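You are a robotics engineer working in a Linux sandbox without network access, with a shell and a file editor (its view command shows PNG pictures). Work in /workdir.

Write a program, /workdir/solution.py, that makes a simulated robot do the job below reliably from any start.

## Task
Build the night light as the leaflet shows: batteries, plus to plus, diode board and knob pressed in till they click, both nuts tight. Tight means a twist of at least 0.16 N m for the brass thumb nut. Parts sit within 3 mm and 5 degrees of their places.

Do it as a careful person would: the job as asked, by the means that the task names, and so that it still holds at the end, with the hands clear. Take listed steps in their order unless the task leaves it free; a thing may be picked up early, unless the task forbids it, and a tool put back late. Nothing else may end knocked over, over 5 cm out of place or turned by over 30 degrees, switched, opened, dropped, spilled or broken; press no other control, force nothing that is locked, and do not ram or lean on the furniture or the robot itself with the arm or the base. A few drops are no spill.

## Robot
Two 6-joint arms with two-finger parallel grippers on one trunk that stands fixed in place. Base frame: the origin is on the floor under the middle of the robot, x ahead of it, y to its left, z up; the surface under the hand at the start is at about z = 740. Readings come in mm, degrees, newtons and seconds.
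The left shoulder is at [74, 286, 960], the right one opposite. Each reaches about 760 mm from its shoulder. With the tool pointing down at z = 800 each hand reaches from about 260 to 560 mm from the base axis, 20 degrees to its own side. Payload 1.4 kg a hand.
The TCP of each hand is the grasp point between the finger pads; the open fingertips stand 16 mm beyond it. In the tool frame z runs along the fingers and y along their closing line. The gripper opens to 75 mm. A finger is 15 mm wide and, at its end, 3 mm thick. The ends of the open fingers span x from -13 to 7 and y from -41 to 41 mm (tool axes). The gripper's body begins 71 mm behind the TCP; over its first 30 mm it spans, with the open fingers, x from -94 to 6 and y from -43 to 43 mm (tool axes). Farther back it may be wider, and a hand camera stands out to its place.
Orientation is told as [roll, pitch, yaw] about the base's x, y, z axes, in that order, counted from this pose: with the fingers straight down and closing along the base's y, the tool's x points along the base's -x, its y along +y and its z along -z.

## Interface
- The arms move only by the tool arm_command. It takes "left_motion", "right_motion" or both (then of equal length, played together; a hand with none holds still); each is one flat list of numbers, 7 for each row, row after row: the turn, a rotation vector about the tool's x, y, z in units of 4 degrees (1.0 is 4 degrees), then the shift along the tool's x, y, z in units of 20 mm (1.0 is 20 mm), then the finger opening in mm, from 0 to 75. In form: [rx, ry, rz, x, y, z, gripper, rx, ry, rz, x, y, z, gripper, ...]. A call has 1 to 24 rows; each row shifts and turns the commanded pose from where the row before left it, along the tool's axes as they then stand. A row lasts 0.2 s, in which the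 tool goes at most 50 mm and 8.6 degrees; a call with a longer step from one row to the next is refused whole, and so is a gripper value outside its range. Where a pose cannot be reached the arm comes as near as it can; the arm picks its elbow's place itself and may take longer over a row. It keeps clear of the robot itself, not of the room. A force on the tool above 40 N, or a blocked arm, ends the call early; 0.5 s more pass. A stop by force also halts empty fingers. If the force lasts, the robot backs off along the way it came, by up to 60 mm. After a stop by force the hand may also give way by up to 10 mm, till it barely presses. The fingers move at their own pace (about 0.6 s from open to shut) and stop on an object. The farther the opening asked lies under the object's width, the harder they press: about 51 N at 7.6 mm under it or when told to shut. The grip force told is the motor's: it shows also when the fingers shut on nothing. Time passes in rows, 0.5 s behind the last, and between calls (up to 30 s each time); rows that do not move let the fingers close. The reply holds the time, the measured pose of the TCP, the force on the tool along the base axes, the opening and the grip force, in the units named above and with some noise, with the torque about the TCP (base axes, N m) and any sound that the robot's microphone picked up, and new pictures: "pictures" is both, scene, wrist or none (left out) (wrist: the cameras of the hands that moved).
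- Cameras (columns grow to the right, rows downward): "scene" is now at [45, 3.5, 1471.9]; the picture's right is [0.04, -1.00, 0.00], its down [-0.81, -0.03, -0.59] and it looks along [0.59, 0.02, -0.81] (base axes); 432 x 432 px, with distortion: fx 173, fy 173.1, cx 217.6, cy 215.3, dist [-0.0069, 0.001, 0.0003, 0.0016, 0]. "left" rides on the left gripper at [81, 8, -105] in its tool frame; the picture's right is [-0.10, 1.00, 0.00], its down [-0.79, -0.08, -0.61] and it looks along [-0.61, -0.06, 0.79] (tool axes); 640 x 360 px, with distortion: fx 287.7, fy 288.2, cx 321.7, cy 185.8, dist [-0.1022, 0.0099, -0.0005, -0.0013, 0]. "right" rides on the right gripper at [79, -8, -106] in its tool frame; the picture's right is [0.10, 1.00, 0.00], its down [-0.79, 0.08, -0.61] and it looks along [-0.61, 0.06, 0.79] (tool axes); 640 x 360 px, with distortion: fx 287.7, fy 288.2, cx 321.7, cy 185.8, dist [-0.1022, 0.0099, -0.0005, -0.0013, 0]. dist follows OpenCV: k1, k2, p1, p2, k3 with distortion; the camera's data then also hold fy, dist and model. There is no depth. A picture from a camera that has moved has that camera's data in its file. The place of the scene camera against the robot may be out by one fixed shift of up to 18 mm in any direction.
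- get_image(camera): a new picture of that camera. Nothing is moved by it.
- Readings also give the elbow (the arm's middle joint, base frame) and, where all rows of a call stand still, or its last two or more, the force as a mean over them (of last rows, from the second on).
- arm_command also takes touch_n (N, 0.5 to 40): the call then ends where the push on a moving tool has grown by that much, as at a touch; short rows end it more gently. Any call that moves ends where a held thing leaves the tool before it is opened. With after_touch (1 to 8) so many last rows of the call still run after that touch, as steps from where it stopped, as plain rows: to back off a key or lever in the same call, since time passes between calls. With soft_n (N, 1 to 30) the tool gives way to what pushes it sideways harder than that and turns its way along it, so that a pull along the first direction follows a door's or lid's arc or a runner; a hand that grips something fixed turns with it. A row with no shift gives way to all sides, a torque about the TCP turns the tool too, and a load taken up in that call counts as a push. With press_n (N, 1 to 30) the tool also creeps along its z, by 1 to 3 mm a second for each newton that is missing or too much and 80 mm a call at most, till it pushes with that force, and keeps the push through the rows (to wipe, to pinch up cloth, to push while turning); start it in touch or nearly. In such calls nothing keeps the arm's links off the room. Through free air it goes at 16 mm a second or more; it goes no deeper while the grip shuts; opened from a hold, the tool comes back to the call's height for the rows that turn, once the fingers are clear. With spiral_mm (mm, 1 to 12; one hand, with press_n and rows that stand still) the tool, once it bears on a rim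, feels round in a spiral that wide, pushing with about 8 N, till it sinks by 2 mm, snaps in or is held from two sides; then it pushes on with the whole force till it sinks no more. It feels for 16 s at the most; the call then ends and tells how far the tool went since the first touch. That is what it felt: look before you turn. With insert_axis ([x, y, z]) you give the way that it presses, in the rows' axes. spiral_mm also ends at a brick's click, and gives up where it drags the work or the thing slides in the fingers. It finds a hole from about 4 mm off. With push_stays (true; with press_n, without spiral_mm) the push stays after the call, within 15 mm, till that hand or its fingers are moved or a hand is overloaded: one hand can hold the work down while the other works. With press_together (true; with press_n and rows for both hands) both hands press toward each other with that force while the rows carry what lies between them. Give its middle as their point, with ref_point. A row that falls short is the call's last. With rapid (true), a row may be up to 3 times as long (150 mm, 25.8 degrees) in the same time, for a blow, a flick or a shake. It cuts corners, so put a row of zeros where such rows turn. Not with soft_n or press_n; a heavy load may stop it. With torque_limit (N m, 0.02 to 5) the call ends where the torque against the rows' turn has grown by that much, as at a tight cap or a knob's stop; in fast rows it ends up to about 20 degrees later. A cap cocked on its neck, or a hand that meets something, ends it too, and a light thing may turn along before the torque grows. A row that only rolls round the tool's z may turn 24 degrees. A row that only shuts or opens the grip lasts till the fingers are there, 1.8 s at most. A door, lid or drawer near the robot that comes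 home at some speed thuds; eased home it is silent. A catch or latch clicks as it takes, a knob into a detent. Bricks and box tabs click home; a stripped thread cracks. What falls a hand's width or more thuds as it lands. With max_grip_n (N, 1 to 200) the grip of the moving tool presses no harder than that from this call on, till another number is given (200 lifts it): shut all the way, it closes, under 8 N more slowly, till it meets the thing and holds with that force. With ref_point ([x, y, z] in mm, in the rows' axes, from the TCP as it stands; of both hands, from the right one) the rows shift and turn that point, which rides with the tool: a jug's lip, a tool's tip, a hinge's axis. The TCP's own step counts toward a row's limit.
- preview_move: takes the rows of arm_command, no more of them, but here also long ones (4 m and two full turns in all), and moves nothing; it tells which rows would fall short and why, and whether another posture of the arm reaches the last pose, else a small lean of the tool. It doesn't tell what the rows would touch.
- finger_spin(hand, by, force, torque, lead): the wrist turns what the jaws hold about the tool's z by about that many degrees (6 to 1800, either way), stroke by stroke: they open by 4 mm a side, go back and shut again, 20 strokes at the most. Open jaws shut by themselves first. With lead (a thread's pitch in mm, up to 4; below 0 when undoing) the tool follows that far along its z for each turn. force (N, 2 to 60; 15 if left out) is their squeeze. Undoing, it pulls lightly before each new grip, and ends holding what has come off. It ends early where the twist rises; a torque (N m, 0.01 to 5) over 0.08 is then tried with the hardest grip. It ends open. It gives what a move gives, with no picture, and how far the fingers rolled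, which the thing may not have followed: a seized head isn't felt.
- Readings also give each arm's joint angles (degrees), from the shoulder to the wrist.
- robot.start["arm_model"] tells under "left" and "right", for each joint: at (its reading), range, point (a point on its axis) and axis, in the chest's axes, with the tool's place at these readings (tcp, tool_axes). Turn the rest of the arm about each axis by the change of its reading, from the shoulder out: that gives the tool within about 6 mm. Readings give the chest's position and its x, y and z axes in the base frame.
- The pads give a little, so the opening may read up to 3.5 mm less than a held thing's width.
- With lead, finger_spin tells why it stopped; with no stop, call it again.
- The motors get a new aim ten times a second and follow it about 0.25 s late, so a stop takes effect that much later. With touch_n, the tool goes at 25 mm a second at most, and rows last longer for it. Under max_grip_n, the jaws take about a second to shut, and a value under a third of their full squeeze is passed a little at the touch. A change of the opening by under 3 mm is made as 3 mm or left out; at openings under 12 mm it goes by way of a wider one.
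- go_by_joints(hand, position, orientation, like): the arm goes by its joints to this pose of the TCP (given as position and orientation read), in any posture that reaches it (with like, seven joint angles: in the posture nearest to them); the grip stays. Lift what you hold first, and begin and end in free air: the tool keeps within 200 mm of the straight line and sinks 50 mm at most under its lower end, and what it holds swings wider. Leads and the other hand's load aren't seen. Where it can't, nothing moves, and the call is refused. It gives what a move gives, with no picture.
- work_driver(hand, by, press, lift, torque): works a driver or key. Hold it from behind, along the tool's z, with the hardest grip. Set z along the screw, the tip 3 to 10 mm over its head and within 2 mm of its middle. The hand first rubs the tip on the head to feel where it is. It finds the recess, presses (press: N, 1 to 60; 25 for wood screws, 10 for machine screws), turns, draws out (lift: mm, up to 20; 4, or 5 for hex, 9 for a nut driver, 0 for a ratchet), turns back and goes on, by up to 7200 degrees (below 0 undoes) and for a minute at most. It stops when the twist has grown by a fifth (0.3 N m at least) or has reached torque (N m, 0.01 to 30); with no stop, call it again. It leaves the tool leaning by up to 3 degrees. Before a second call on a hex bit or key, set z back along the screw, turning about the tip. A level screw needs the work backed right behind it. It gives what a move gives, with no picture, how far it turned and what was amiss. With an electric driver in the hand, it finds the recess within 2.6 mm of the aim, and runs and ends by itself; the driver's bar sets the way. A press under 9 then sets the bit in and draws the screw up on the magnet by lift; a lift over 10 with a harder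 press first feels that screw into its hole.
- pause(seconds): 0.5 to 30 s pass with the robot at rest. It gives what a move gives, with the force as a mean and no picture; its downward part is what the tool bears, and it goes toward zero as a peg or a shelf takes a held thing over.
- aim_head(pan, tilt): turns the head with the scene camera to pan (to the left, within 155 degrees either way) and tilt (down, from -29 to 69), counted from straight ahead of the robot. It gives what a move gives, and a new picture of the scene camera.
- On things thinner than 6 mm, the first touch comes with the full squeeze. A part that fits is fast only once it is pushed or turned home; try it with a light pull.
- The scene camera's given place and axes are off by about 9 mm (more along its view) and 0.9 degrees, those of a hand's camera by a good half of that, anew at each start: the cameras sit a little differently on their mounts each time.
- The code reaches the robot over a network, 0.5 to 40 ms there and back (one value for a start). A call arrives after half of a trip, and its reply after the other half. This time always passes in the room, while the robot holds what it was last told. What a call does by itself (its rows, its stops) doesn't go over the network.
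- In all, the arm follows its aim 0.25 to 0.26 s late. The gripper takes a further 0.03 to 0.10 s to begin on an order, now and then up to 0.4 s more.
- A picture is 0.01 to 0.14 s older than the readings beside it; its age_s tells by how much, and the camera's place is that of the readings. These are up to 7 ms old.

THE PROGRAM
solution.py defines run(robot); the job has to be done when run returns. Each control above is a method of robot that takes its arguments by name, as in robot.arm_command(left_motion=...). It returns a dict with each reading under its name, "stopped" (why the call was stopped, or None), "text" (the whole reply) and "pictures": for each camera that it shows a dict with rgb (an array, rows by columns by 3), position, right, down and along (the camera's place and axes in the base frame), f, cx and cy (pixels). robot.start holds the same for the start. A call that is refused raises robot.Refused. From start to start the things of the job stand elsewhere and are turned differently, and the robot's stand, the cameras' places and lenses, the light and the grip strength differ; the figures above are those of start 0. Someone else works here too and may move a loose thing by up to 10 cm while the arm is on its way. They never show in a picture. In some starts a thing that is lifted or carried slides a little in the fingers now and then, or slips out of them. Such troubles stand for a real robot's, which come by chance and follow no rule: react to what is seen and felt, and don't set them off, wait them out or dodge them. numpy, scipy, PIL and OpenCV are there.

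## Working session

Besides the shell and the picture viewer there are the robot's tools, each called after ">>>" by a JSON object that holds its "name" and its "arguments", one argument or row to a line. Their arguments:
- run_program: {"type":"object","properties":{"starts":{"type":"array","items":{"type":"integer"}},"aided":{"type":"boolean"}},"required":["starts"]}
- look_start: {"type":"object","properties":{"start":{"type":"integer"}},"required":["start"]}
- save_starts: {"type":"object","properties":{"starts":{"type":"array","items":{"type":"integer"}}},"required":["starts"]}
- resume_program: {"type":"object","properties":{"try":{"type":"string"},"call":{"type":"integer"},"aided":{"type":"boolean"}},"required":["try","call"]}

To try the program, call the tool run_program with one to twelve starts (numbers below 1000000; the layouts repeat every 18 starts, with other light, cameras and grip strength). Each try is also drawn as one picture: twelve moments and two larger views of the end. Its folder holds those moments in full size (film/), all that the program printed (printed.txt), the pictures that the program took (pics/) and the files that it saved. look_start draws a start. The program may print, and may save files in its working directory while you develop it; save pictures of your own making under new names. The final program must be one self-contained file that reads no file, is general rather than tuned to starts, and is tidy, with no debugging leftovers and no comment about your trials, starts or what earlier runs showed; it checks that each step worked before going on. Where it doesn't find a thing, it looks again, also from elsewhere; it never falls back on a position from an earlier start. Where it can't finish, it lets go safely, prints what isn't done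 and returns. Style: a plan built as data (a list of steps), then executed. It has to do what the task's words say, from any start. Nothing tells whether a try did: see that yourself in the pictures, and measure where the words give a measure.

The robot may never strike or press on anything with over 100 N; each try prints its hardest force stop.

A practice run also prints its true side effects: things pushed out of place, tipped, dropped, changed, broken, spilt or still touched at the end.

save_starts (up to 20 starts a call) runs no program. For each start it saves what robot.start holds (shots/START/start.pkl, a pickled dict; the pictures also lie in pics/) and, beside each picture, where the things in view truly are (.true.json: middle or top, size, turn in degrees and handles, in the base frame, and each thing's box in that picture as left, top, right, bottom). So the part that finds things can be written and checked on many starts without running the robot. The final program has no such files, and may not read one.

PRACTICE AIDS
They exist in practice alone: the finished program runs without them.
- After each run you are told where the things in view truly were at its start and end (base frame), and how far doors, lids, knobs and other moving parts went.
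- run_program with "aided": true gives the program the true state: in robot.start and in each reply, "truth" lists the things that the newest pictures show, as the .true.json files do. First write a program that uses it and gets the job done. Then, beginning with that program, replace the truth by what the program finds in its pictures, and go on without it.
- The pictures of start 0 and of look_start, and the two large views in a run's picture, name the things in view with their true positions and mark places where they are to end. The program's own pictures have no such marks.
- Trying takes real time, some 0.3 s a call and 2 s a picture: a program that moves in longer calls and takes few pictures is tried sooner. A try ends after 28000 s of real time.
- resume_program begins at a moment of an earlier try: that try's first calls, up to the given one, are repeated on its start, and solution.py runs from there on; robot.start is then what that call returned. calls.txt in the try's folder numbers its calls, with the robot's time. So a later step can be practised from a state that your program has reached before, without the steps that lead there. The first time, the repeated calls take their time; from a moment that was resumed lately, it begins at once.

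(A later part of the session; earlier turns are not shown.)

```bash
cd /workdir; cat src/m3_parts.py src/m4_belief.py
```

```text
# ------------------------------------------------------------------- parts
# Every part has its origin in the middle of its underside, with x along its
# length; a battery has it in its centre, with x toward the plus end.

FEET, BASE_WEIGHT = 3.0, 7.0
SLATE_TOP, DECK, LAYER = 7.75, 14.55, 10.0
POST_X, POST_TOP, SHAFT_X, SHAFT_TOP = 104.0, 52.0, -24.0, 55.0
SLOT_X, SLOT_PITCH = 40.0, 16.0
CLIP_X, CLIP_Y, CLIP_FLOOR = -62.0, 11.5, 18.2
RAIL_TOP = 16.0
PLATE, WINDOW = rounded(117, 29, 10.3), inward(rounded(92, 23.1))


class Kind:
    """What one sort of thing looks like, and the boxes that it fills."""

    def __init__(self, name, shapes, solids, spins=None):
        self.name, self.shapes, self.solids, self.spins = name, shapes, np.array(solids), spins

    def edges(self, eye):
        return np.concatenate([shape(eye) for shape in self.shapes])


def post_holes():
    return [mark(circle(3.05, (x, 0), 1.5), LAYER, DARK) for x in (-POST_X, POST_X)]


def slots(z):
    return [mark(rounded(40, 1.95, 0, (SLOT_X, y), 2.5), z, DARK) for y in (-SLOT_PITCH, 0, SLOT_PITCH)]


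def ring_solids(bottom, top):
    return ([box((-92, 92), ys, (bottom, top)) for ys in ((-29, -23), (23, 29))]
            + [box(xs, (-29, 29), (bottom, top)) for xs in ((-117, -92), (92, 117))])


def base_kind(layers):
    """The base with so many of its three layers on it."""
    top = DECK + layers * LAYER
    shapes = [prism(rounded(125, 45), -0.4, SLATE_TOP, DARK)]
    shapes += [mark(stroke(1.1, 1.6, (x, -37)), 8.5, LIGHT) for x in (-24, -13, -9, -4.1, 3.1, 9.5, 20.6, 24.6, 29.5)]
    shapes += [[mark(PLATE, top, WALNUT)],
               [mark(PLATE, top, WALNUT), brink(WINDOW, top, LIGHT)],
               [prism(rim, top - LAYER, top, WHITE) for rim in (PLATE, WINDOW)],
               [mark(PLATE, top, WOOD), *slots(top), brink(PLATE, top - LAYER, DARK, 0.3), brink(PLATE, top - 2 * LAYER, LIGHT, 0.3)]][layers]
    solids = [box((-125, 125), (-45, 45), (-FEET, SLATE_TOP)), box((-28, -20), (-4, 4), (DECK, SHAFT_TOP)),
              box((-117, 117), (-29, 29), (SLATE_TOP, top if layers == 3 else DECK))]
    solids += [box((x - 3, x + 3), (-3, 3), (DECK, POST_TOP)) for x in (-POST_X, POST_X)]
    if layers < 3:
        shapes += [prism(rounded(6.5, 6.5, 0, (SHAFT_X - 0.4, 0), 2), DECK, 27.2, GREEN)]
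        solids += [box((-31, -17), (-7, 7), (DECK, 27))]
        solids += [box((x - 1, x + 1), (y - 5, y + 5), (DECK, 28.5)) for x in (-89, -35) for y in (-CLIP_Y, CLIP_Y)]
        solids += [box((-66, -58), (y - 2, y + 2), (DECK, 30)) for y in (-20.5, -2.2, 2.2, 20.5)]
        solids += ring_solids(DECK, top) if layers else []
    for y in () if layers else (-CLIP_Y, CLIP_Y):
        shapes += [mark(rounded(3.9, 1.3, 0, (-79, y), 2), DECK, LIGHT), mark(stroke(1.2, 2.5, (-45, y + 0.6), 2), DECK, LIGHT),
                   mark(stroke(3.5, 0.3, (-45, y + 0.6), 2), DECK, LIGHT), prism(stroke(8, 5, (CLIP_X, y), 5), DECK, CLIP_FLOOR, GREY)]
    return Kind("base", shapes, solids)


def frame_kind(name, whole, face=None):
    shapes = [prism(rim, 0, LAYER, whole) for rim in (PLATE, WINDOW)] + [brink(rim, LAYER, face) for rim in (PLATE, WINDOW) if face]
    return Kind(name, shapes + post_holes(), ring_solids(0, LAYER))


def top_kind():
    shapes = [mark(PLATE, LAYER, WOOD), mark(circle(4.3, (SHAFT_X, 0), 1.5), LAYER, DARK)]
    return Kind("top plate", shapes + slots(LAYER) + post_holes(), [box((-117, 117), (-29, 29), (0, LAYER))])


def diode_kind():
    lamps = [mark(rounded(2.2, 2.2, 0, (x, y), 4), 10.6, YELLOW) for x in (-32, -16, 0, 16, 32) for y in (-16, 0, 16)]
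    return Kind("diode board", lamps + [prism(rounded(48, 21, 3.5), 0, 10, WHITE)], [box((-48, 48), (-21, 21), (0, 10))])


def battery_kind():
    lying = ry(90)

    def rim(x, colour, way, on_skyline):
        """The arc of the mantle at x, with the colour on its side against the way."""
        ring = flat_edges(circle(7, step=1.5), 0, colour)
        radial = ring[:, 6:9] @ lying[:3, :3].T
        edges = np.c_[radial * 6.75 + (x, 0, 0), np.cross((1, 0, 0), radial), np.tile((way, 0, 0), (len(ring), 1)), ring[:, 9:]]

        def seen(eye):
            facing = (unit(eye - edges[:, :3]) * radial).sum(1)
            if on_skyline and (eye[0] - x) * way > 0:
                return np.c_[edges[:, :6], radial, edges[:, 9:]][facing < -0.35]
            return edges[facing > 0.35]
        return seen
    shapes = [rod((-24, 0, 0), (8, 0, 0), 6.85, BLUE), rod((11, 0, 0), (23, 0, 0), 7.2, WHITE),
              rim(-25, BLUE, -1, True), rim(9.7, BLUE, 1, False), rim(23.8, WHITE, 1, True)]
    return Kind("battery", shapes, [box((-25, 25), (-7, 7), (-7, 7))], spins=0)


def round_kind(name, radius, bottom, top, colour, extra=()):
    shapes = [prism(circle(radius, step=1.5), bottom, top, colour),
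              rod((0, 0, bottom + 1), (0, 0, top - 1), radius + 0.1, colour), *extra]
    return Kind(name, shapes, [box((-radius, radius), (-radius, radius), (0, 14))], spins=2)


def pane_kind(name, colour, half_outline):
    """A pane stands in its x-z plane; the outline runs up its +x side from the shoulder."""
    corners = half_outline + [(-x, z) for x, z in half_outline[-2::-1]]
    upright = rx(90)
    height = half_outline[-1][1]
    shapes = [turned(upright, prism(polygon(corners), -2, 2, colour))]
    flank = half_outline[1][1]
    return Kind(name, shapes, [box((-39, 39), (-2, 2), (0, 18)), box((-46, 46), (-2, 2), (18, flank)),
                               box((-33, 33), (-2, 2), (flank, height - 18)), box((-14, 14), (-2, 2), (height - 18, height))])


STAGES = [base_kind(layers) for layers in range(4)]
BASE, TOP, DIODE, BATTERY = STAGES[0], top_kind(), diode_kind(), battery_kind()
WALNUT_FRAME = frame_kind("walnut frame", DARK, LIGHT)
WHITE_FRAME = frame_kind("white frame", WHITE)
LAYERS = [WALNUT_FRAME, WHITE_FRAME, TOP]
NUT = round_kind("nut", 11.55, 3.7, 13.4, YELLOW, [mark(circle(3.3, step=1.0), 13, DARK)])
KNOB = round_kind("knob", 9.65, -0.6, 13.1, DARK)
SUN = [(27 * np.cos(a * RAD), 32 + 27 * np.sin(a * RAD)) for a in range(0, 91, 10)]
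ORANGE_PANE = pane_kind("orange pane", ORANGE, [(46, 18), (46, 31)] + SUN)
GREEN_PANE = pane_kind("green pane", GREEN, [(46, 18), (46, 46.5), (33, 78), (21, 52), (0, 94)])
BLUE_PANE = pane_kind("blue pane", BLUE, [(46, 18), (46, 82), (32, 104), (22, 94), (0, 128)])
PANE_BOARD = Kind("pane board",
                  [mark(polygon([(-135, -8), (-135, -122)], 4), 6, WALNUT), mark(polygon([(-127, -130), (127, -130)], 4), 6, WALNUT),
                   mark(polygon([(135, -122), (135, -8)], 4), 6, WALNUT), mark(rounded(135, 65, 8, (0, 65), 4), 20, WALNUT)],
                  [box((-135, 135), (-130, 130), (0, 6)), box((-135, 135), (0, 130), (0, 20))]
                  + [box((-99, -79), (y - 1.5, y + 1.5), (0, 10)) for y in (-40, -60, -90, -110)])
FRAME_BOARD = Kind("frame board", [mark(rounded(135, 130, 8, step=4), 6, WALNUT)],
                   [box((-135, 135), (-130, 130), (0, 6))] + [box((x - 5, x + 5), (-126, 126), (0, RAIL_TOP)) for x in (-96, 96)])


# ------------------------------------------------------------------ belief

class Belief:
    """Error-state Kalman filter. Its members own a slice of the state each."""

    SIZE = 200

    def __init__(self):
        self.P = np.zeros((self.SIZE, self.SIZE))
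        self.members, self.used = [], 0

    def enrol(self, member, count):
        self.members.append(member)
        self.used += count
        return slice(self.used - count, self.used)

    def reset(self, slot, covariance):
        self.P[slot, :] = self.P[:, slot] = 0
        self.P[slot, slot] = covariance

    def absorb(self, linearise, information, gradient):
        """Takes in a quadratic cost on a deviation; linearise() gives the deviation and its Jacobian."""
        total = np.zeros(self.SIZE)
        for _ in range(3):
            deviation, A = linearise()
            gain = self.P @ A.T @ np.linalg.inv(np.eye(len(A)) + information @ A @ self.P @ A.T)
            step = -gain @ (gradient + information @ (deviation - A @ total)) - total
            total += step
            for member in self.members:
                member.correct(step[member.slot])
        self.P -= gain @ information @ A @ self.P
        self.P = (self.P + self.P.T) / 2


class Thing:
    """A thing whose pose is known relative to its holder: an arm, another thing or the room."""

    def __init__(self, belief, kind):
        self.belief, self.kind, self.name = belief, kind, kind.name
        self.holder, self.local, self.known = None, np.eye(4), False
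        self.slot = belief.enrol(self, 6)

    @property
    def pose(self):
        return self.local if self.holder is None else self.holder.pose @ self.local

    @property
    def position(self):
        return self.pose[:3, 3]

    def correct(self, step):
        self.local = self.local @ from_twist(step)

    def twists(self):
        """How the state's errors move the thing in the room."""
        out = np.zeros((6, Belief.SIZE)) if self.holder is None else self.holder.twists()
        out[:, self.slot] += adjoint(self.pose)
        return out

    def noise(self, sigma, frame):
        A = adjoint(inverse(self.pose) @ (pose(self.position) if frame is None else frame)) * sigma
        if self.kind.spins is not None:
            A[3 + self.kind.spins] = 0
        return A @ A.T

    def put(self, T, sigma, holder=None, frame=None):
        """Sets the pose, with errors sigma in the given frame (the room's axes by default)."""
        self.holder, self.known = holder, True
        self.local = T if holder is None else inverse(holder.pose) @ T
        self.belief.reset(self.slot, self.noise(sigma, frame))

    def loosen(self, sigma, frame=None):
        self.belief.P[self.slot, self.slot] += self.noise(sigma, frame)

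    def doubt(self, reference):
        """Standard errors of the pose relative to a reference, in the thing's own axes."""
        A = adjoint(inverse(self.pose)) @ (self.twists() - reference.twists())
        return np.sqrt(np.maximum(np.diag(A @ self.belief.P @ A.T), 0))


def camera_pose(picture):
    left, _, right = np.linalg.svd(np.array([picture[k] for k in ("right", "down", "along")]).T)
    T = pose(picture["position"])
    T[:3, :3] = left @ right
    return T


class ArmModel:
    """Where an arm's tool and camera truly are, given the motors' readings."""

    OFFSET, SAG, MOUNT, LENS, SLACK = slice(0, 6), slice(6, 10), slice(10, 16), slice(16, 19), slice(19, 25)
    SLACK_SIGMA = np.array([0.13, 0.08, 0.1, 0.13, 0.13, 0.13])
    BACKLASH = np.array([0.22, 0.07, 0.05, 0.09, 0.12, 0.09])

    def __init__(self, belief, side, reply, picture):
        self.belief, self.side, self.sign = belief, side, 1 if side == "left" else -1
        self.slot = belief.enrol(self, 25)
        self.errors = np.zeros(25)
        self.errors[self.SAG] = 0.07, 0.1, 0.8, 0.5
        belief.reset(self.slot, np.diag(np.r_[[2.0] * 6, 0.04, 0.1, 0.25, 0.3, 3, 3, 7, 0.5, 0.5, 0.5,
                                              0.4, 1.5, 1.5, self.SLACK_SIGMA] ** 2))
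        self.mount = inverse(read_pose(reply, side)) @ camera_pose(picture)
        self.motors = joints_for(self.sign, read_pose(reply, side))
        self.lag, self.opening = np.zeros(6), reply[side + "_opening"]

    def correct(self, step):
        self.errors += step

    def bias(self, motors):
        """True joint angles less the motors' angles, apart from the backlash."""
        out = self.errors[self.OFFSET] + self.errors[self.SLACK]
        out[1:5] += self.errors[self.SAG] * weight_torques(self.sign, motors)
        return out

    @property
    def joints(self):
        return self.motors + self.bias(self.motors) - self.BACKLASH * self.lag

    @property
    def pose(self):
        return chain(self.sign, self.joints)[0]

    @property
    def eye(self):
        """The camera's pose in the tool's frame."""
        return self.mount @ from_twist(self.errors[self.MOUNT])

    @property
    def camera(self):
        return self.pose @ self.eye

    @property
    def lens(self):
        return self.errors[self.LENS]

    def twists(self):
        _, points, axes = chain(self.sign, self.joints)
        screws = np.c_[RAD * np.cross(points, axes), axes].T
        out = np.zeros((6, Belief.SIZE))
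        own = out[:, self.slot]
        own[:, self.OFFSET] = own[:, self.SLACK] = screws
        own[:, self.SAG] = screws[:, 1:5] * weight_torques(self.sign, self.motors)
        return out

    def camera_twists(self):
        """How the state's errors move the camera and change its lens."""
        out = np.r_[self.twists(), np.zeros((3, Belief.SIZE))]
        own = out[:, self.slot]
        own[:6, self.MOUNT] = adjoint(self.camera)
        own[6:, self.LENS] = np.eye(3)
        return out

    def strain(self, degrees):
        """Allows for the arm having been bent by a load."""
        index = np.arange(Belief.SIZE)[self.slot][self.SLACK]
        self.belief.P[index, index] += degrees ** 2

    def take_reading(self, reply, command=None):
        """Follows the motors; the play in a joint is partly drawn anew when it moves."""
        motors = joints_for(self.sign, read_pose(reply, self.side))
        travel = abs(motors - self.motors)
        self.lag = np.clip(self.lag + np.where(travel > 0.08, motors - self.motors, 0) / 0.2, -1, 1)
        if command is not None:
            self.lag = np.where(travel > 1, np.clip((command - motors) * 2, -1, 1), self.lag)
        keep = np.exp(-travel.max() / 25) * np.where(travel > 0.08, 0.9, 0.99)
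        index = np.arange(Belief.SIZE)[self.slot][self.SLACK]
        self.errors[self.SLACK] *= keep
        P = self.belief.P
        P[index, :] *= keep[:, None]
        P[:, index] *= keep
        P[index, index] += (1 - keep ** 2) * self.SLACK_SIGMA ** 2
        self.motors, self.opening = motors, reply[self.side + "_opening"]


# ------------------------------------------------------------------ vision

def sample(image, pixels, how=cv2.INTER_LINEAR):
    pixels = np.asarray(pixels, np.float32)
    flat = pixels.reshape(-1, pixels.shape[-2], 2)
    return cv2.remap(image, flat, None, how).reshape(pixels.shape[:-1] + image.shape[2:])


def hidden(points, eye, T, solids, margin=-0.4):
    """Which points lie behind boxes, given in the frame T, as seen from the eye."""
    back = inverse(T)
    start = moved(back, points)[:, None]
    ray = moved(back, eye) - start
    ray = np.where(abs(ray) < 1e-9, 1e-9, ray)
    a, b = (solids[:, 0] - margin - start) / ray, (solids[:, 1] + margin - start) / ray
    enter, leave = np.minimum(a, b).max(2), np.maximum(a, b).min(2)
    return ((enter < leave) & (leave > 0.02) & (enter < 1)).any(1)


class Fingers:
    """An arm's fingers, as a thing of exactly known pose."""

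    name = "fingers"

    def __init__(self, arm):
        edges = finger_edges(arm.opening)
        self.kind = Kind("fingers", [lambda eye: edges], [])
        self.pose_of, self.twists = (lambda: arm.pose), arm.twists

    @property
    def pose(self):
        return self.pose_of()


class View:
    """One picture. It is valid until its camera moves."""

    def __init__(self, source, picture, things):
        self.source, self.picture, self.things = source, picture, things
        self.rgb = picture["rgb"]
        smooth = cv2.GaussianBlur(self.rgb.astype(np.float32), (0, 0), 0.8)
        self.slopes = [cv2.Sobel(smooth, cv2.CV_32F, dx, 1 - dx, scale=1 / 8) for dx in (1, 0)]
        self.draw_mask()

    def draw_mask(self):
        """Marks the pixels that show the room rather than the gripper."""
        self.free = np.ones(self.rgb.shape[:2], np.uint8)
        if isinstance(self.source, ArmModel):
            body = np.array([(x, y, -56) for x in (-98, 7) for y in (-50, 0, 50)] + [(7, -50, -70), (7, 50, -70)])
            for corners in [body] + [c for way in (1, -1) for c in finger_corners(self.source.opening, way)]:
                pixels = self.project(moved(inverse(self.source.eye), corners))
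                cv2.fillConvexPoly(self.free, cv2.convexHull(pixels.round().astype(np.int32)), 0)
            self.free[-60:] = 0
            self.free = cv2.erode(self.free, np.ones((9, 9)))

    def project(self, points, lens_change=0):
        """Pixels of points in the camera's frame."""
        zoom, right, down = self.source.lens + lens_change
        p = self.picture
        k1, k2, p1, p2, k3 = p["dist"]
        depth = np.maximum(points[..., 2], 0.45 * np.hypot(points[..., 0], points[..., 1]) + 1)
        x, y = points[..., 0] / depth, points[..., 1] / depth
        r = x * x + y * y
        bend = 1 + r * (k1 + r * (k2 + r * k3))
        return np.stack([p["f"] * (1 + zoom / 100) * (x * bend + 2 * p1 * x * y + p2 * (r + 2 * x * x)) + p["cx"] + right,
                         p["fy"] * (1 + zoom / 100) * (y * bend + 2 * p2 * x * y + p1 * (r + 2 * y * y)) + p["cy"] + down], -1)

    def pixels(self, points):
        return self.project(moved(inverse(self.source.camera), points))

    def shows(self, pixels, margin=4):
        return ((pixels > margin) & (pixels < np.array(self.free.shape[::-1]) - 1 - margin)).all(-1)

    def open_to(self, points, but=None):
        """Which points of the room are in plain sight."""
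        pixels = self.pixels(points)
        good = self.shows(pixels)
        good[good] = self.free[tuple(pixels[good].round().astype(int).T[::-1])] > 0
        eye = self.source.camera[:3, 3]
        for other in self.things:
            if other.known and other is not but and good.any():
                margin = 1.3 if other.holder is self.source else -0.4
                good[good] = ~hidden(points[good], eye, other.pose, other.kind.solids, margin)
        return good

    def visible_edges(self, thing, relative):
        eye = inverse(relative)[:3, 3]
        edges = thing.kind.edges(eye)
        if not isinstance(thing, Fingers):
            edges = edges[self.open_to(moved(self.source.camera @ relative, edges[:, :3]), but=thing)]
            if thing.kind.spins is None:
                edges = edges[~hidden(edges[:, :3], eye, np.eye(4), thing.kind.solids)]
        return edges

    def outline(self, edges, relative, lens_change):
        """Pixels of edge samples and their outward normals in the picture."""
        here, ahead, outside = (self.project(moved(relative, edges[:, :3] + 0.05 * step), lens_change)
                                for step in (0, edges[:, 3:6], edges[:, 6:9]))
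        normals = unit((ahead - here)[:, ::-1] * (1, -1))
        return here, normals * np.where((normals * (outside - here)).sum(1) < 0, -1, 1)[:, None]

    def contrast(self, pixels, normals, colours, how=cv2.INTER_LINEAR):
        """How steeply the colours fall off along the normals."""
        return -sum((sample(slope, pixels, how) * colours).sum(-1) * normals[..., k] for k, slope in enumerate(self.slopes))

    def slide(self, pixels, normals, colours, reach, swing):
        """Shifts and turns an outline in the picture to where it meets the most contrast."""
        pick = slice(None, None, 1 + len(pixels) // 120)
        centre = pixels.mean(0)
        radius = np.linalg.norm(pixels - centre, axis=1).max()
        steps = np.arange(-int(reach / 2), int(reach / 2) + 1) * 2.0
        shifts = np.stack(np.meshgrid(steps, steps), -1).reshape(-1, 1, 2)
        best, count = (-np.inf, pixels), min(6, int(swing * RAD * radius / 3))
        for angle in np.arange(-count, count + 1) * swing / max(count, 1):
            placed = (pixels - centre) @ rz(angle)[:2, :2].T + centre
            score = np.clip(self.contrast(placed[pick] + shifts, normals[pick], colours[pick]), -3, 7).mean(1)
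            score -= 0.3 * ((shifts ** 2).sum((1, 2)) / reach ** 2 + (angle / swing) ** 2)
            if score.max() > best[0]:
                best = score.max(), placed + shifts[score.argmax()]
        return best[1]

    def snap(self, pixels, normals, colours, reach):
        """The nearest strong edge along each normal, and its strength."""
        offsets = np.arange(-reach - 0.5, reach + 0.6, 0.5)
        slope = self.contrast(pixels[:, None] + normals[:, None] * offsets[:, None],
                              normals[:, None], colours[:, None], cv2.INTER_CUBIC)
        before, mid, after = slope[:, :-2], slope[:, 1:-1], slope[:, 2:]
        peaks = np.where((mid >= before) & (mid > after), mid, 0) * np.exp(-0.5 * (offsets[1:-1] / reach) ** 2)
        k = np.arange(len(pixels)), peaks.argmax(1)
        offset = offsets[1:-1][k[1]] + 0.25 * (before[k] - after[k]) / np.minimum(before[k] - 2 * mid[k] + after[k], -1e-6)
        return pixels + normals * np.clip(offset, -reach - 1, reach + 1)[:, None], peaks[k]

    def relation(self, thing):
        """The thing's pose in the camera, and how the state's errors change it and the lens."""
        A = self.source.camera_twists()
        A[:6] = adjoint(inverse(thing.pose)) @ (thing.twists() - A[:6])
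        return inverse(self.source.camera) @ thing.pose, A

    def fit(self, thing):
        """Fits a thing's edges near where it is believed to be; None if too little of it shows."""
        start, A = self.relation(thing)
        prior = 2 * A @ self.source.belief.P @ A.T
        edges = self.visible_edges(thing, start)
        if len(edges) < 14:
            return None

        def distances(change, points, targets, normals):
            def across(c):
                return ((self.project(moved(start @ from_twist(c), points), c[6:]) - targets) * normals).sum(1)
            errors = across(change)
            return errors, np.array([(across(change + 1e-3 * e) - errors) / 1e-3 for e in np.eye(9)]).T

        change = np.zeros(9)
        pixels, normals = self.outline(edges, start, 0)
        J = distances(change, edges[:, :3], pixels, normals)[1]
        spread = 2.2 * np.sqrt(((J @ prior) * J).sum(1).max())
        reaches = [r for r in (7, 4.5) if r < spread] + [3, 2]
        if spread > 6:
            reaches.insert(0, None)
        for reach in reaches:
            relative = start @ from_twist(change)
            edges = self.visible_edges(thing, relative)
            if len(edges) < 14:
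                return None
            pixels, normals = self.outline(edges, relative, change[6:])
            if reach is None:
                swing = min(12.0, 2 * np.sqrt(np.diag(prior)[3:6].max())) + 0.1
                targets, trust = self.slide(pixels, normals, edges[:, 9:], min(spread, 50), swing), np.ones(len(edges))
            else:
                targets, strength = self.snap(pixels, normals, edges[:, 9:], reach)
                trust = np.where(strength > 1.5, np.minimum(strength / 6, 1), 0)
            scale, bloat = 0.15 * (reach or 40) + 0.1, 0.0
            for _ in range(3):
                errors, J = distances(change, edges[:, :3], targets, normals)
                weights = trust / (1 + ((errors - bloat) / scale) ** 2) / (0.3 ** 2 * max(1, len(edges) / 40))
                # Blur moves all edges in or out by a common amount, which is left open.
                common = weights / (weights.sum() + 0.35 ** -2)
                weighted = J * weights[:, None] - np.outer(weights, common @ J)
                information, gradient = J.T @ weighted, errors @ weighted
                step = -prior @ np.linalg.solve(np.eye(9) + information @ prior, gradient - information @ change) - change
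                change, gradient, errors = change + step, gradient + information @ step, errors + J @ step
                bloat = common @ errors
        matched = (trust > 0) & (abs(errors - bloat) < 0.8)
        # The model's size and squareness are only so good, which matters for small things.
        blur = 0.4 / np.linalg.norm(edges[:, :3] - edges[:, :3].mean(0), axis=1).max()
        depth = np.r_[inverse(relative)[:3, 3] * blur, np.zeros(6)]
        flaws = np.outer(depth, depth) + np.diag(np.r_[[0.08] * 3, [0.3 * blur / RAD] * 3, 0, 0, 0] ** 2)
        soften = np.linalg.inv(np.eye(9) + information @ flaws)
        return Fit(start @ from_twist(change), self.source.lens + change[6:], soften @ information, soften @ gradient,
                   matched.mean(), matched.sum(), np.sqrt(max(-change @ gradient, 0)))

    def track(self, thing, slip=None, frame=None, least=0.55, only_slips=False):
        """Corrects the belief by this picture. True if the thing is there, False if not, None if out of sight.

        Where that explains the picture better, the thing is taken to have slipped, by about slip in the frame.
        """
        belief, best = self.source.belief, None
        before, seen = belief.P.copy(), None
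        for scale in (0,) if slip is None else (0, 0.25, 1):
            if scale:
                thing.loosen(np.multiply(slip, scale), frame)
            found = self.fit(thing)
            if found:
                seen = False
                if found.surprise < 5 and found.share >= least and (not best or found.count > 1.04 * best[0].count + 3):
                    best = found, scale, belief.P.copy()
            belief.P[:] = before
            if best and best[0].share > 0.94:
                break
        self.last = best and f"{best[0].share:.2f}/{best[0].count}/{best[0].surprise:.1f} slip {best[1]}"  # dbg
        if best and (best[1] or not only_slips):
            belief.P[:] = best[2]
            self.accept(thing, best[0])
        return True if best else seen

    def accept(self, thing, found):
        def linearise():
            relative, A = self.relation(thing)
            return np.r_[to_twist(inverse(found.relative) @ relative), self.source.lens - found.lens], A
        self.source.belief.absorb(linearise, found.information, found.gradient)


class Fit:
    """The outcome of fitting an edge model: the pose in the camera and the cost around it."""

    def __init__(self, relative, lens, information, gradient, share, count, surprise):
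        self.relative, self.lens, self.information, self.gradient = relative, lens, information, gradient
        self.share, self.count, self.surprise = share, count, surprise
```

```bash
cd /workdir; cat src/m5_arm.py src/m6_planner.py
```

```text
# -------------------------------------------------------------------- arms

class Arm(ArmModel):
    """Drives one arm in joint space, making up for its calibration errors and its friction."""

    def __init__(self, robot, belief, side):
        super().__init__(belief, side, robot.start, robot.start["pictures"][side])
        self.robot, self.reply = robot, robot.start
        self.command, self.grip, self.load, self.adrift = self.motors.copy(), 75.0, None, True
        self.droop = np.array([0.0, -0.3, 0.25, -0.2, 0.0, 0.0])
        self.friction = np.array([0.35, 1.3, 0.9, 1.1, 1.15, 0.95])
        self.kick = np.array([self.friction * 1.5] * 2)
        self.heard, self.parked, self.grasp = "", False, None

    def anchor(self):
        """Makes the robot's commanded pose known again. The hand has to be in free air."""
        self.take_reading(self.reply)
        self.reply = self.robot.go_by_joints(hand=self.side, position=list(self.reply[self.side + "_position"]),
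                                             orientation=list(self.reply[self.side + "_orientation"]))
        self.command, self.adrift = self.motors.copy(), False
        self.take_reading(self.reply)

    def motors_for(self, joints):
        return joints - self.bias(joints - self.errors[self.OFFSET])

    def room(self, T):
        """Degrees left to the nearest joint limit at tool poses of any leading shape."""
        return joint_room(joints_for(self.sign, T) - self.bias(self.motors))

    def play(self, commands, grip=None, picture=False, **options):
        """Sends joint commands as rows; one row each, unless the step is too long for one."""
        self.grip = self.grip if grip is None else float(np.clip(grip, 0, 75))
        rows, last, longest = [], self.command, 3 if options.get("rapid") else 1
        for command in np.clip(commands, JOINT_LOW - (5, 8, 12, 1.7, 5, 1.7), JOINT_HIGH + (5, 4, 5, 1.7, 5, 1.7)):
            for count in itertools.count(1):
                poses = [chain(self.sign, q)[0] for q in np.linspace(last, command, count + 1)]
                steps = np.array([to_twist(inverse(a) @ b) for a, b in zip(poses, poses[1:])])
                if (np.linalg.norm(steps.reshape(-1, 2, 3), axis=2) < np.array([48, 8.4]) * longest).all():
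                    break
            rows += [[*(step[3:] / 4), *(step[:3] / 20), self.grip] for step in steps]
            last = command
        for first in range(0, len(rows), 24):
            motion = [float(v) for row in rows[first:first + 24] for v in row]
            shot = "wrist" if picture and first + 24 >= len(rows) else "none"
            self.reply = self.robot.arm_command(**{self.side + "_motion": motion}, pictures=shot, **options)
            self.heard += self.reply["text"]
            if self.reply["stopped"]:
                self.lose_command()
                raise Trouble(f"the {self.side} arm {self.reply['stopped']}")
        self.command = last
        self.take_reading(self.reply, self.command - self.droop)

    def lose_command(self):
        self.take_reading(self.reply)
        self.command, self.adrift = self.motors.copy(), True

    def follow(self, path, extra=0, learn=True, **options):
        """Follows true joint angles, leading each joint by its friction. Extra is added to the commands."""
        targets = np.array([self.motors_for(q) for q in path])
        commands, last, way = [], self.motors - self.BACKLASH * self.lag, np.zeros(6)
        run = np.zeros(6)
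        for target in targets:
            step = target - last
            moving = abs(step) > 0.06
            run = np.where(moving, np.where(step * way > 0, run, 0) + abs(step), run)
            way, last = np.where(moving, np.sign(step), way), np.where(moving, target, last)
            held = np.where(way == 0, self.motors, target + self.BACKLASH * way)
            commands.append(held + self.droop + self.friction * way)
        if self.load and self.load.kind is BASE:
            extra = np.array([self.bearing(q, chain(self.sign, q)[0][:3, 3], (0, 0, BASE_WEIGHT)) for q in path])
        commands = np.array(commands) + extra
        self.play([*commands, commands[-1]], **options)
        if learn:
            miss = np.where(run > 0.4, np.clip(held - self.motors, -0.8, 0.8), 0)
            self.droop += 0.5 * miss
            self.friction += 0.15 * miss * way

    def straight(self, goal, step=10.0, start=None):
        """True joint angles along a straight line of the tool."""
        start = self.pose if start is None else start
        twist = to_twist(inverse(start) @ goal)
        count = int(max(np.linalg.norm(twist[:3]), np.linalg.norm(twist[3:]) * 4) / step) + 1
        path = joints_for(self.sign, np.array([start @ from_twist(twist * (k + 1) / count) for k in range(count)]))
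        if joint_room(path - self.bias(self.motors)).min() < -1.5:
            raise Trouble(f"the {self.side} arm does not reach that far")
        return path

    def glide(self, goal, step=10.0, **options):
        self.follow(self.straight(goal, step), **options)

    def resting(self):
        """The command under which the joints stay where they are without any strain."""
        return self.motors + self.droop

    def nudge(self, change, **options):
        """Moves joints by fractions of a degree with one short pulse, and learns how hard that has to be."""
        way = np.sign(change) * (abs(change) > 0.035)
        size, index = np.minimum(abs(change), 0.6), ((way > 0).astype(int), np.arange(6))
        rest, before = self.resting(), self.motors
        self.play([rest + way * (self.kick[index] + 1.8 * size), rest], rapid=True, **options)
        self.kick[index] += abs(way) * 1.3 * np.clip(size - way * (self.motors - before), -0.3, 0.25)
        self.kick = np.clip(self.kick, 0.7 * self.friction, 2.6 * self.friction)

    def correction(self, points, targets, joints):
        """The change of some joints that takes points of the tool to targets, and the miss that would be left."""
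        _, origins, axes = chain(self.sign, self.joints)
        J = RAD * np.cross(axes, points[:, None] - origins).transpose(0, 2, 1) * np.isin(np.arange(6), joints)
        rise = float(1 in joints)
        A = np.r_[J[:, :2].reshape(-1, 6), rise * J[:, 2].mean(0)[None]]
        wanted = np.r_[(targets - points)[:, :2].ravel(), rise * (targets - points)[:, 2].mean()]
        change = np.linalg.solve(A.T @ A + np.diag([1e-3, 1e-3, 1e-3, 0.02, 0.02, 0.05]), A.T @ wanted)
        return change, np.linalg.norm(J[:, :2, 3:] @ change[3:], axis=1).max()

    def set_grip(self, opening, **options):
        self.play([self.command] * 2, grip=opening, **options)

    def shut(self, force):
        """Shuts the fingers with at most so much force, and waits for them."""
        self.play([self.resting()] * 2, grip=0, max_grip_n=force)
        for _ in range(4):
            before = self.opening
            self.set_grip(0)
            if abs(before - self.opening) < 0.5 and self.reply[self.side + "_grip_force"] > min(force / 2, 20):
                break

    def bearing(self, joints, point, force):
        """What to add to the joint commands for the tool to press with a force at a point."""
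        return joint_torques(self.sign, joints, point, np.asarray(force, float)) / STIFFNESS


# ---------------------------------------------------------------- planning

TIP = np.array([1.5, 0.0, 16.3])
RELAY_COST = 7.0
WALL = Kind("leaflet", [], [box((0, 300), (-900, 900), (0, 400))])


def hand_spheres(opening):
    """Centres and radii of spheres that cover the hand, in the tool's frame."""
    spheres = []
    for z, back, thick in ((14.8, -3, 3), (9, -8, 4.2), (1, -15, 5.5), (-10, -25, 7.5), (-22, -36, 11), (-36, -50, 17)):
        radius = thick / 2
        for x in np.linspace(7 - radius, back + radius * 0.4, int((7 - back) / (thick + 1)) + 2):
            spheres += [(x, way * (opening / 2 + radius), z, radius) for way in (1, -1)]
    wide = max(50, opening / 2 + 28) - 17
    spheres += [(x, y, -66, 19) for x in (-82, -58, -34, -10) for y in np.linspace(-wide, wide, 5)]
    spheres += [(-44, 0, z, 32) for z in (-100, -130)] + [(-44, 0, -180, 52), (80, 0, -107, 28), (30, 0, -118, 14)]
    return np.array(spheres)


def load_spheres(kind, in_tool, pitch=12):
    """Spheres that cover a held part, in the tool's frame."""
    spheres = []
    for low, high in kind.solids:
        radius = min(high - low) / 2
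        ticks = [np.linspace(a + radius, b - radius, int((b - a - 2 * radius) / pitch + 0.99) + 1) for a, b in zip(low, high)]
        spheres += [(*moved(in_tool, p), radius) for p in itertools.product(*ticks)]
    return np.array(spheres)


def clearance(tools, spheres, things, table=True):
    """For each tool pose, the least gap between the spheres and the things or the table."""
    tools = np.reshape(tools, (-1, 4, 4))
    centres = spheres[:, :3] @ tools[:, :3, :3].transpose(0, 2, 1) + tools[:, None, :3, 3]
    gaps = centres[..., 2] - TABLE_Z if table else np.full(centres.shape[:2], 99.0)
    for thing in things:
        if thing.known:
            local = moved(inverse(thing.pose), centres)
            solids = thing.kind.solids
            near = (np.maximum(solids[:, 0].min(0) - local, local - solids[:, 1].max(0)).max(-1) < spheres[:, 3] + 30)
            outside = np.maximum(solids[:, 0] - local[near][:, None], local[near][:, None] - solids[:, 1])
            gap = np.linalg.norm(np.maximum(outside, 0), axis=-1) + np.minimum(outside.max(-1), 0)
            gaps[near] = np.minimum(gaps[near], gap.min(-1, initial=99))
    return np.minimum((gaps - spheres[:, 3]).min(1), 30)


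def between(start, goal, step=1.0):
    """Joint angles from one posture to another, about 30 mm or 7 degrees times step apart."""
    count = int((abs(goal - start) / (3.5, 4, 5, 6, 7, 7.5)).max() / step) + 1
    return np.linspace(start, goal, count + 1)[1:]


def raised(sign, joints, height):
    """A posture with the tool so much higher, drawn back and tipped outward as far as need be."""
    tool = chain(sign, joints)[0]
    outward = unit((tool[:3, 3] - shoulder(sign)) * (1, 1, 0))
    for effort in range(12):
        T = shifted(tool, (0, 0, height) - outward * 8 * effort)
        T[:3, :3] = pose(turn=np.cross(outward, (0, 0, 2.5 * effort)))[:3, :3] @ T[:3, :3]
        q = joints_for(sign, T)
        if joint_room(q) > 4:
            return q
    return joints


def route(arm, goal, things):
    """A path of true joint angles to the goal that keeps the hand and its load clear."""
    spheres = hand_spheres(max(arm.opening, arm.grip))
    if arm.load:
        spheres = np.r_[spheres, load_spheres(arm.load.kind, arm.load.local)]
    things = [thing for thing in things if thing is not arm.load]
    start, best = arm.joints, None
    ends = np.array([chain(arm.sign, q)[0] for q in (start, goal)])
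    end_gaps = clearance(ends, spheres, things)
    for up, down in sorted(itertools.product((0, 30, 70, 120, 180), repeat=2), key=sum):
        corners = [start, raised(arm.sign, start, up), raised(arm.sign, goal, down), goal]
        legs = [(a, b) for a, b in zip(corners, corners[1:]) if abs(a - b).max() > 0.01] or [(start, goal)]
        tools = np.array([chain(arm.sign, q)[0] for a, b in legs for q in between(a, b, 0.5)])
        away = np.linalg.norm(tools[:, None, :3, 3] - ends[:, :3, 3], axis=2)
        wanted = np.minimum((end_gaps - 2 + 0.2 * away).min(1), 25)
        spare = (clearance(tools, spheres, things) - wanted).min()
        if best is None or spare > best[0]:
            best = spare, legs
        if spare >= 0:
            break
    if best[0] < -15:
        raise Trouble(f"there is no free way for the {arm.side} arm")
    return np.concatenate([between(a, b, 0.8 if arm.load else 1.0) for a, b in best[1]])


class Grasp:
    """A pose of the tool in a part's frame, with the part's width between the pads.

    The part is drawn out upward, or along the fingers if slanted. Only exact grasps serve to seat it.
    """

    def __init__(self, tip, yaw, tilt, width, cost=0.0, lean=0.0, exact=True, slanted=False):
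        lifted = np.add(tip, (0, 0, 5.4 * abs(np.sin(tilt * RAD))))
        self.square = at(*lifted, yaw) @ DOWN @ ry(tilt) @ pose(-TIP)
        self.tool = at(*lifted, yaw) @ rx(lean) @ DOWN @ ry(tilt) @ pose(-TIP)
        self.away = -self.tool[:3, 2] if slanted else np.array([0.0, 0, 1])
        self.width, self.exact, self.lean = width, exact, lean
        self.cost = cost + abs(tilt) / 12 + (tilt / 30) ** 2 + abs(lean) / 2

    def bearing(self, point):
        """The angle from the fingers' direction at which the hand's camera sees a point of the part."""
        x, _, z = moved(inverse(self.tool), point) - (80, 0, -105)
        return np.arctan2(-x, z) / RAD


def grasps_for(kind):
    """All the ways in which a kind of part may be taken."""
    sides, tilts = (0, 180), (0, -10, 10, -20, 20, -30, 30, -40, 40)
    if kind is BASE:
        return [Grasp((x, 0, SLATE_TOP + 1), yaw, tilt, 58, abs(x) / 10) for x in (0, -15, 15) for yaw in sides for tilt in tilts]
    if kind in LAYERS:
        grasps = [Grasp((x, 0, 2), yaw, tilt, 58, abs(x) / 40)
                  for x in (0, -40, 40, -55, 55, -70, 70, -85, 85, -100, 100) for yaw in sides for tilt in tilts]
        for grasp in grasps:
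            bearing = min((grasp.bearing((x, 0, LAYER)) for x in (-POST_X, POST_X)), key=lambda angle: abs(angle - 28))
            grasp.exact = 9 < bearing < 51 and abs(grasp.tool[0, 3]) < 95
            grasp.cost += 2.5 * (bearing > 35)
        grasps += [Grasp((x, 0, 2), yaw, tilt, 58, 2 + abs(x) / 20, lean, exact=False)
                   for x in (0, -50, 50) for yaw in sides for tilt in tilts[:5] for lean in (-9, 9)]
        if kind is not TOP:
            grasps += [Grasp((x, y, 2), yaw, tilt, 25, 4 + abs(y) / 10, exact=False, slanted=True)
                       for x in (-104.5, 104.5) for y in (0, -12, 12) for yaw in (-90, 90) for tilt in tilts + (-50, 50)]
        return grasps
    if kind is DIODE:
        return [Grasp((x, 0, 2.5), yaw, tilt, 42, abs(x) / 10, exact=abs(x) < 20)
                for x in (0, -12, 12, -35, 35) for yaw in sides for tilt in tilts]
    if kind is BATTERY:
        return [Grasp((x, 0, -3.5), yaw, tilt, 14, abs(x) / 20, exact=abs(x) < 18)
                for x in (0, -13, 13, -20, 20) for yaw in sides for tilt in tilts]
    if kind in (NUT, KNOB):
        height, width, steepest = (4, 23.5, 0) if kind is NUT else (2.5, 20, 20)
        return [Grasp((0, 0, height), yaw, tilt, width, exact=abs(tilt) <= steepest, slanted=abs(tilt) > 20)
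                for yaw in range(0, 360, 15) for tilt in tilts + (-48, 48)]
    top = kind.solids[:, 1, 2].max()
    return [Grasp((0, 0, top - (17 if abs(lean) < 5 else 12)), yaw, tilt, 4, lean=lean)
            for yaw in sides for tilt in tilts[:7] for lean in (0, -3, 3, -6, 6, -9, 9, -12, 12, -16, 16)]


def approach(part_pose, grasp, tool, distances):
    """Tool poses at some distances from a grasp, along its way in."""
    return np.array([part_pose @ shifted(tool, grasp.away * d) for d in distances])


def reach_costs(arm, poses, grasps, placing, lift=28):
    """For each pose of a part and each grasp, the cost of being near the arm's limits; infinite beyond them."""
    tools = np.array([grasp.square if placing else grasp.tool for grasp in grasps])
    above = tools.copy()
    above[:, :3, 3] += [grasp.away * lift for grasp in grasps]
    poses = np.reshape(poses, (-1, 1, 4, 4))
    room = np.minimum(arm.room(poses @ tools), arm.room(poses @ above))
    return np.where(room > 3, 0.3 * np.maximum(14 - room, 0), np.inf)


def crowding(part_pose, grasp, tool, gap, things):
    """The cost of the open hand being near other things on its way to a grasp; infinite if it hits them."""
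    tools = approach(part_pose, grasp, tool, (2.5, 14, 28))
    spare = clearance(tools, hand_spheres(min(grasp.width + 2 * gap, 75)), things).min()
    return np.inf if spare < -3 else max(3 - spare, 0) + 6 * max(0.5 - spare, 0)


class Move:
    """One carry: who takes a part how, how wide the fingers open for it, and where it goes."""

    def __init__(self, arm, grasp, gap, goal, cost, final=True):
        self.arm, self.grasp, self.gap, self.goal, self.cost, self.final = arm, grasp, gap, goal, cost, final


class Planner:
    """Finds the carry that takes a part to one of its goals, or to a spot from which it can get there."""

    def __init__(self, arms, part, things):
        self.arms, self.part = arms, part
        self.others = [thing for thing in things if thing is not part]
        self.grasps = grasps_for(part.kind)
        self.exact = np.array([0 if grasp.exact else np.inf for grasp in self.grasps])
        self.own = np.array([grasp.cost for grasp in self.grasps])
        self.gaps = np.zeros((len(arms), len(self.grasps)))
        self.taking = np.array([reach_costs(arm, part.pose, self.grasps, False)[0] for arm in arms]) + self.own
        around = things if part.kind is BASE else self.others
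        for a, g in np.argwhere(np.isfinite(self.taking)):
            cost, self.gaps[a, g] = min((crowding(part.pose, self.grasps[g], self.grasps[g].tool, gap, around) + extra, gap)
                                        for gap, extra in ((8, 0), (5, 1), (3.2, 3)))
            self.taking[a, g] += cost

    def reach(self, poses, lift=28):
        return np.array([reach_costs(arm, poses, self.grasps, True, lift) for arm in self.arms])

    def placing(self, goals, lift, extra):
        """Costs by arm, goal and grasp, with the clearance at the goals."""
        costs = self.reach(goals, lift) + self.exact + extra
        for n, g in np.argwhere(np.isfinite(costs).any(0)):
            costs[:, n, g] += crowding(goals[n], self.grasps[g], self.grasps[g].square, 2, self.others)
        return costs

    def move(self, costs, goals, final):
        a, n, g = np.unravel_index(costs.argmin(), costs.shape)
        return Move(self.arms[a], self.grasps[g], self.gaps[a, g], goals[n], costs[a, n, g], final)

    def plan(self, goals, lift, extra, spots):
        """Spots is called for the poses in which the part could be laid down on the way."""
        placing = self.placing(goals, lift, extra)
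        best = self.move(self.taking[:, None] + placing, goals, True)
        if best.cost > RELAY_COST:
            spots = spots()
            reach = self.reach(spots)
            first = self.taking[:, None] + reach
            second = (reach + self.own + placing.min(1)[:, None]).min((0, 2))
            detour = np.linalg.norm(spots[:, :3, 3] - (self.part.position + goals[0][:3, 3]) / 2, axis=1) / 200
            totals = first.min((0, 2)) + second + detour + RELAY_COST
            for n in totals.argsort()[:200]:
                if not totals[n] < best.cost:
                    break
                move = self.move(first[:, n:n + 1], spots[n:n + 1], False)
                if crowding(spots[n], move.grasp, move.grasp.square, 5, self.others) < 1:
                    best, best.cost = move, totals[n]
        if not np.isfinite(best.cost):
            raise Trouble(f"no arm can take the {self.part.name} to its place")
        return best
```

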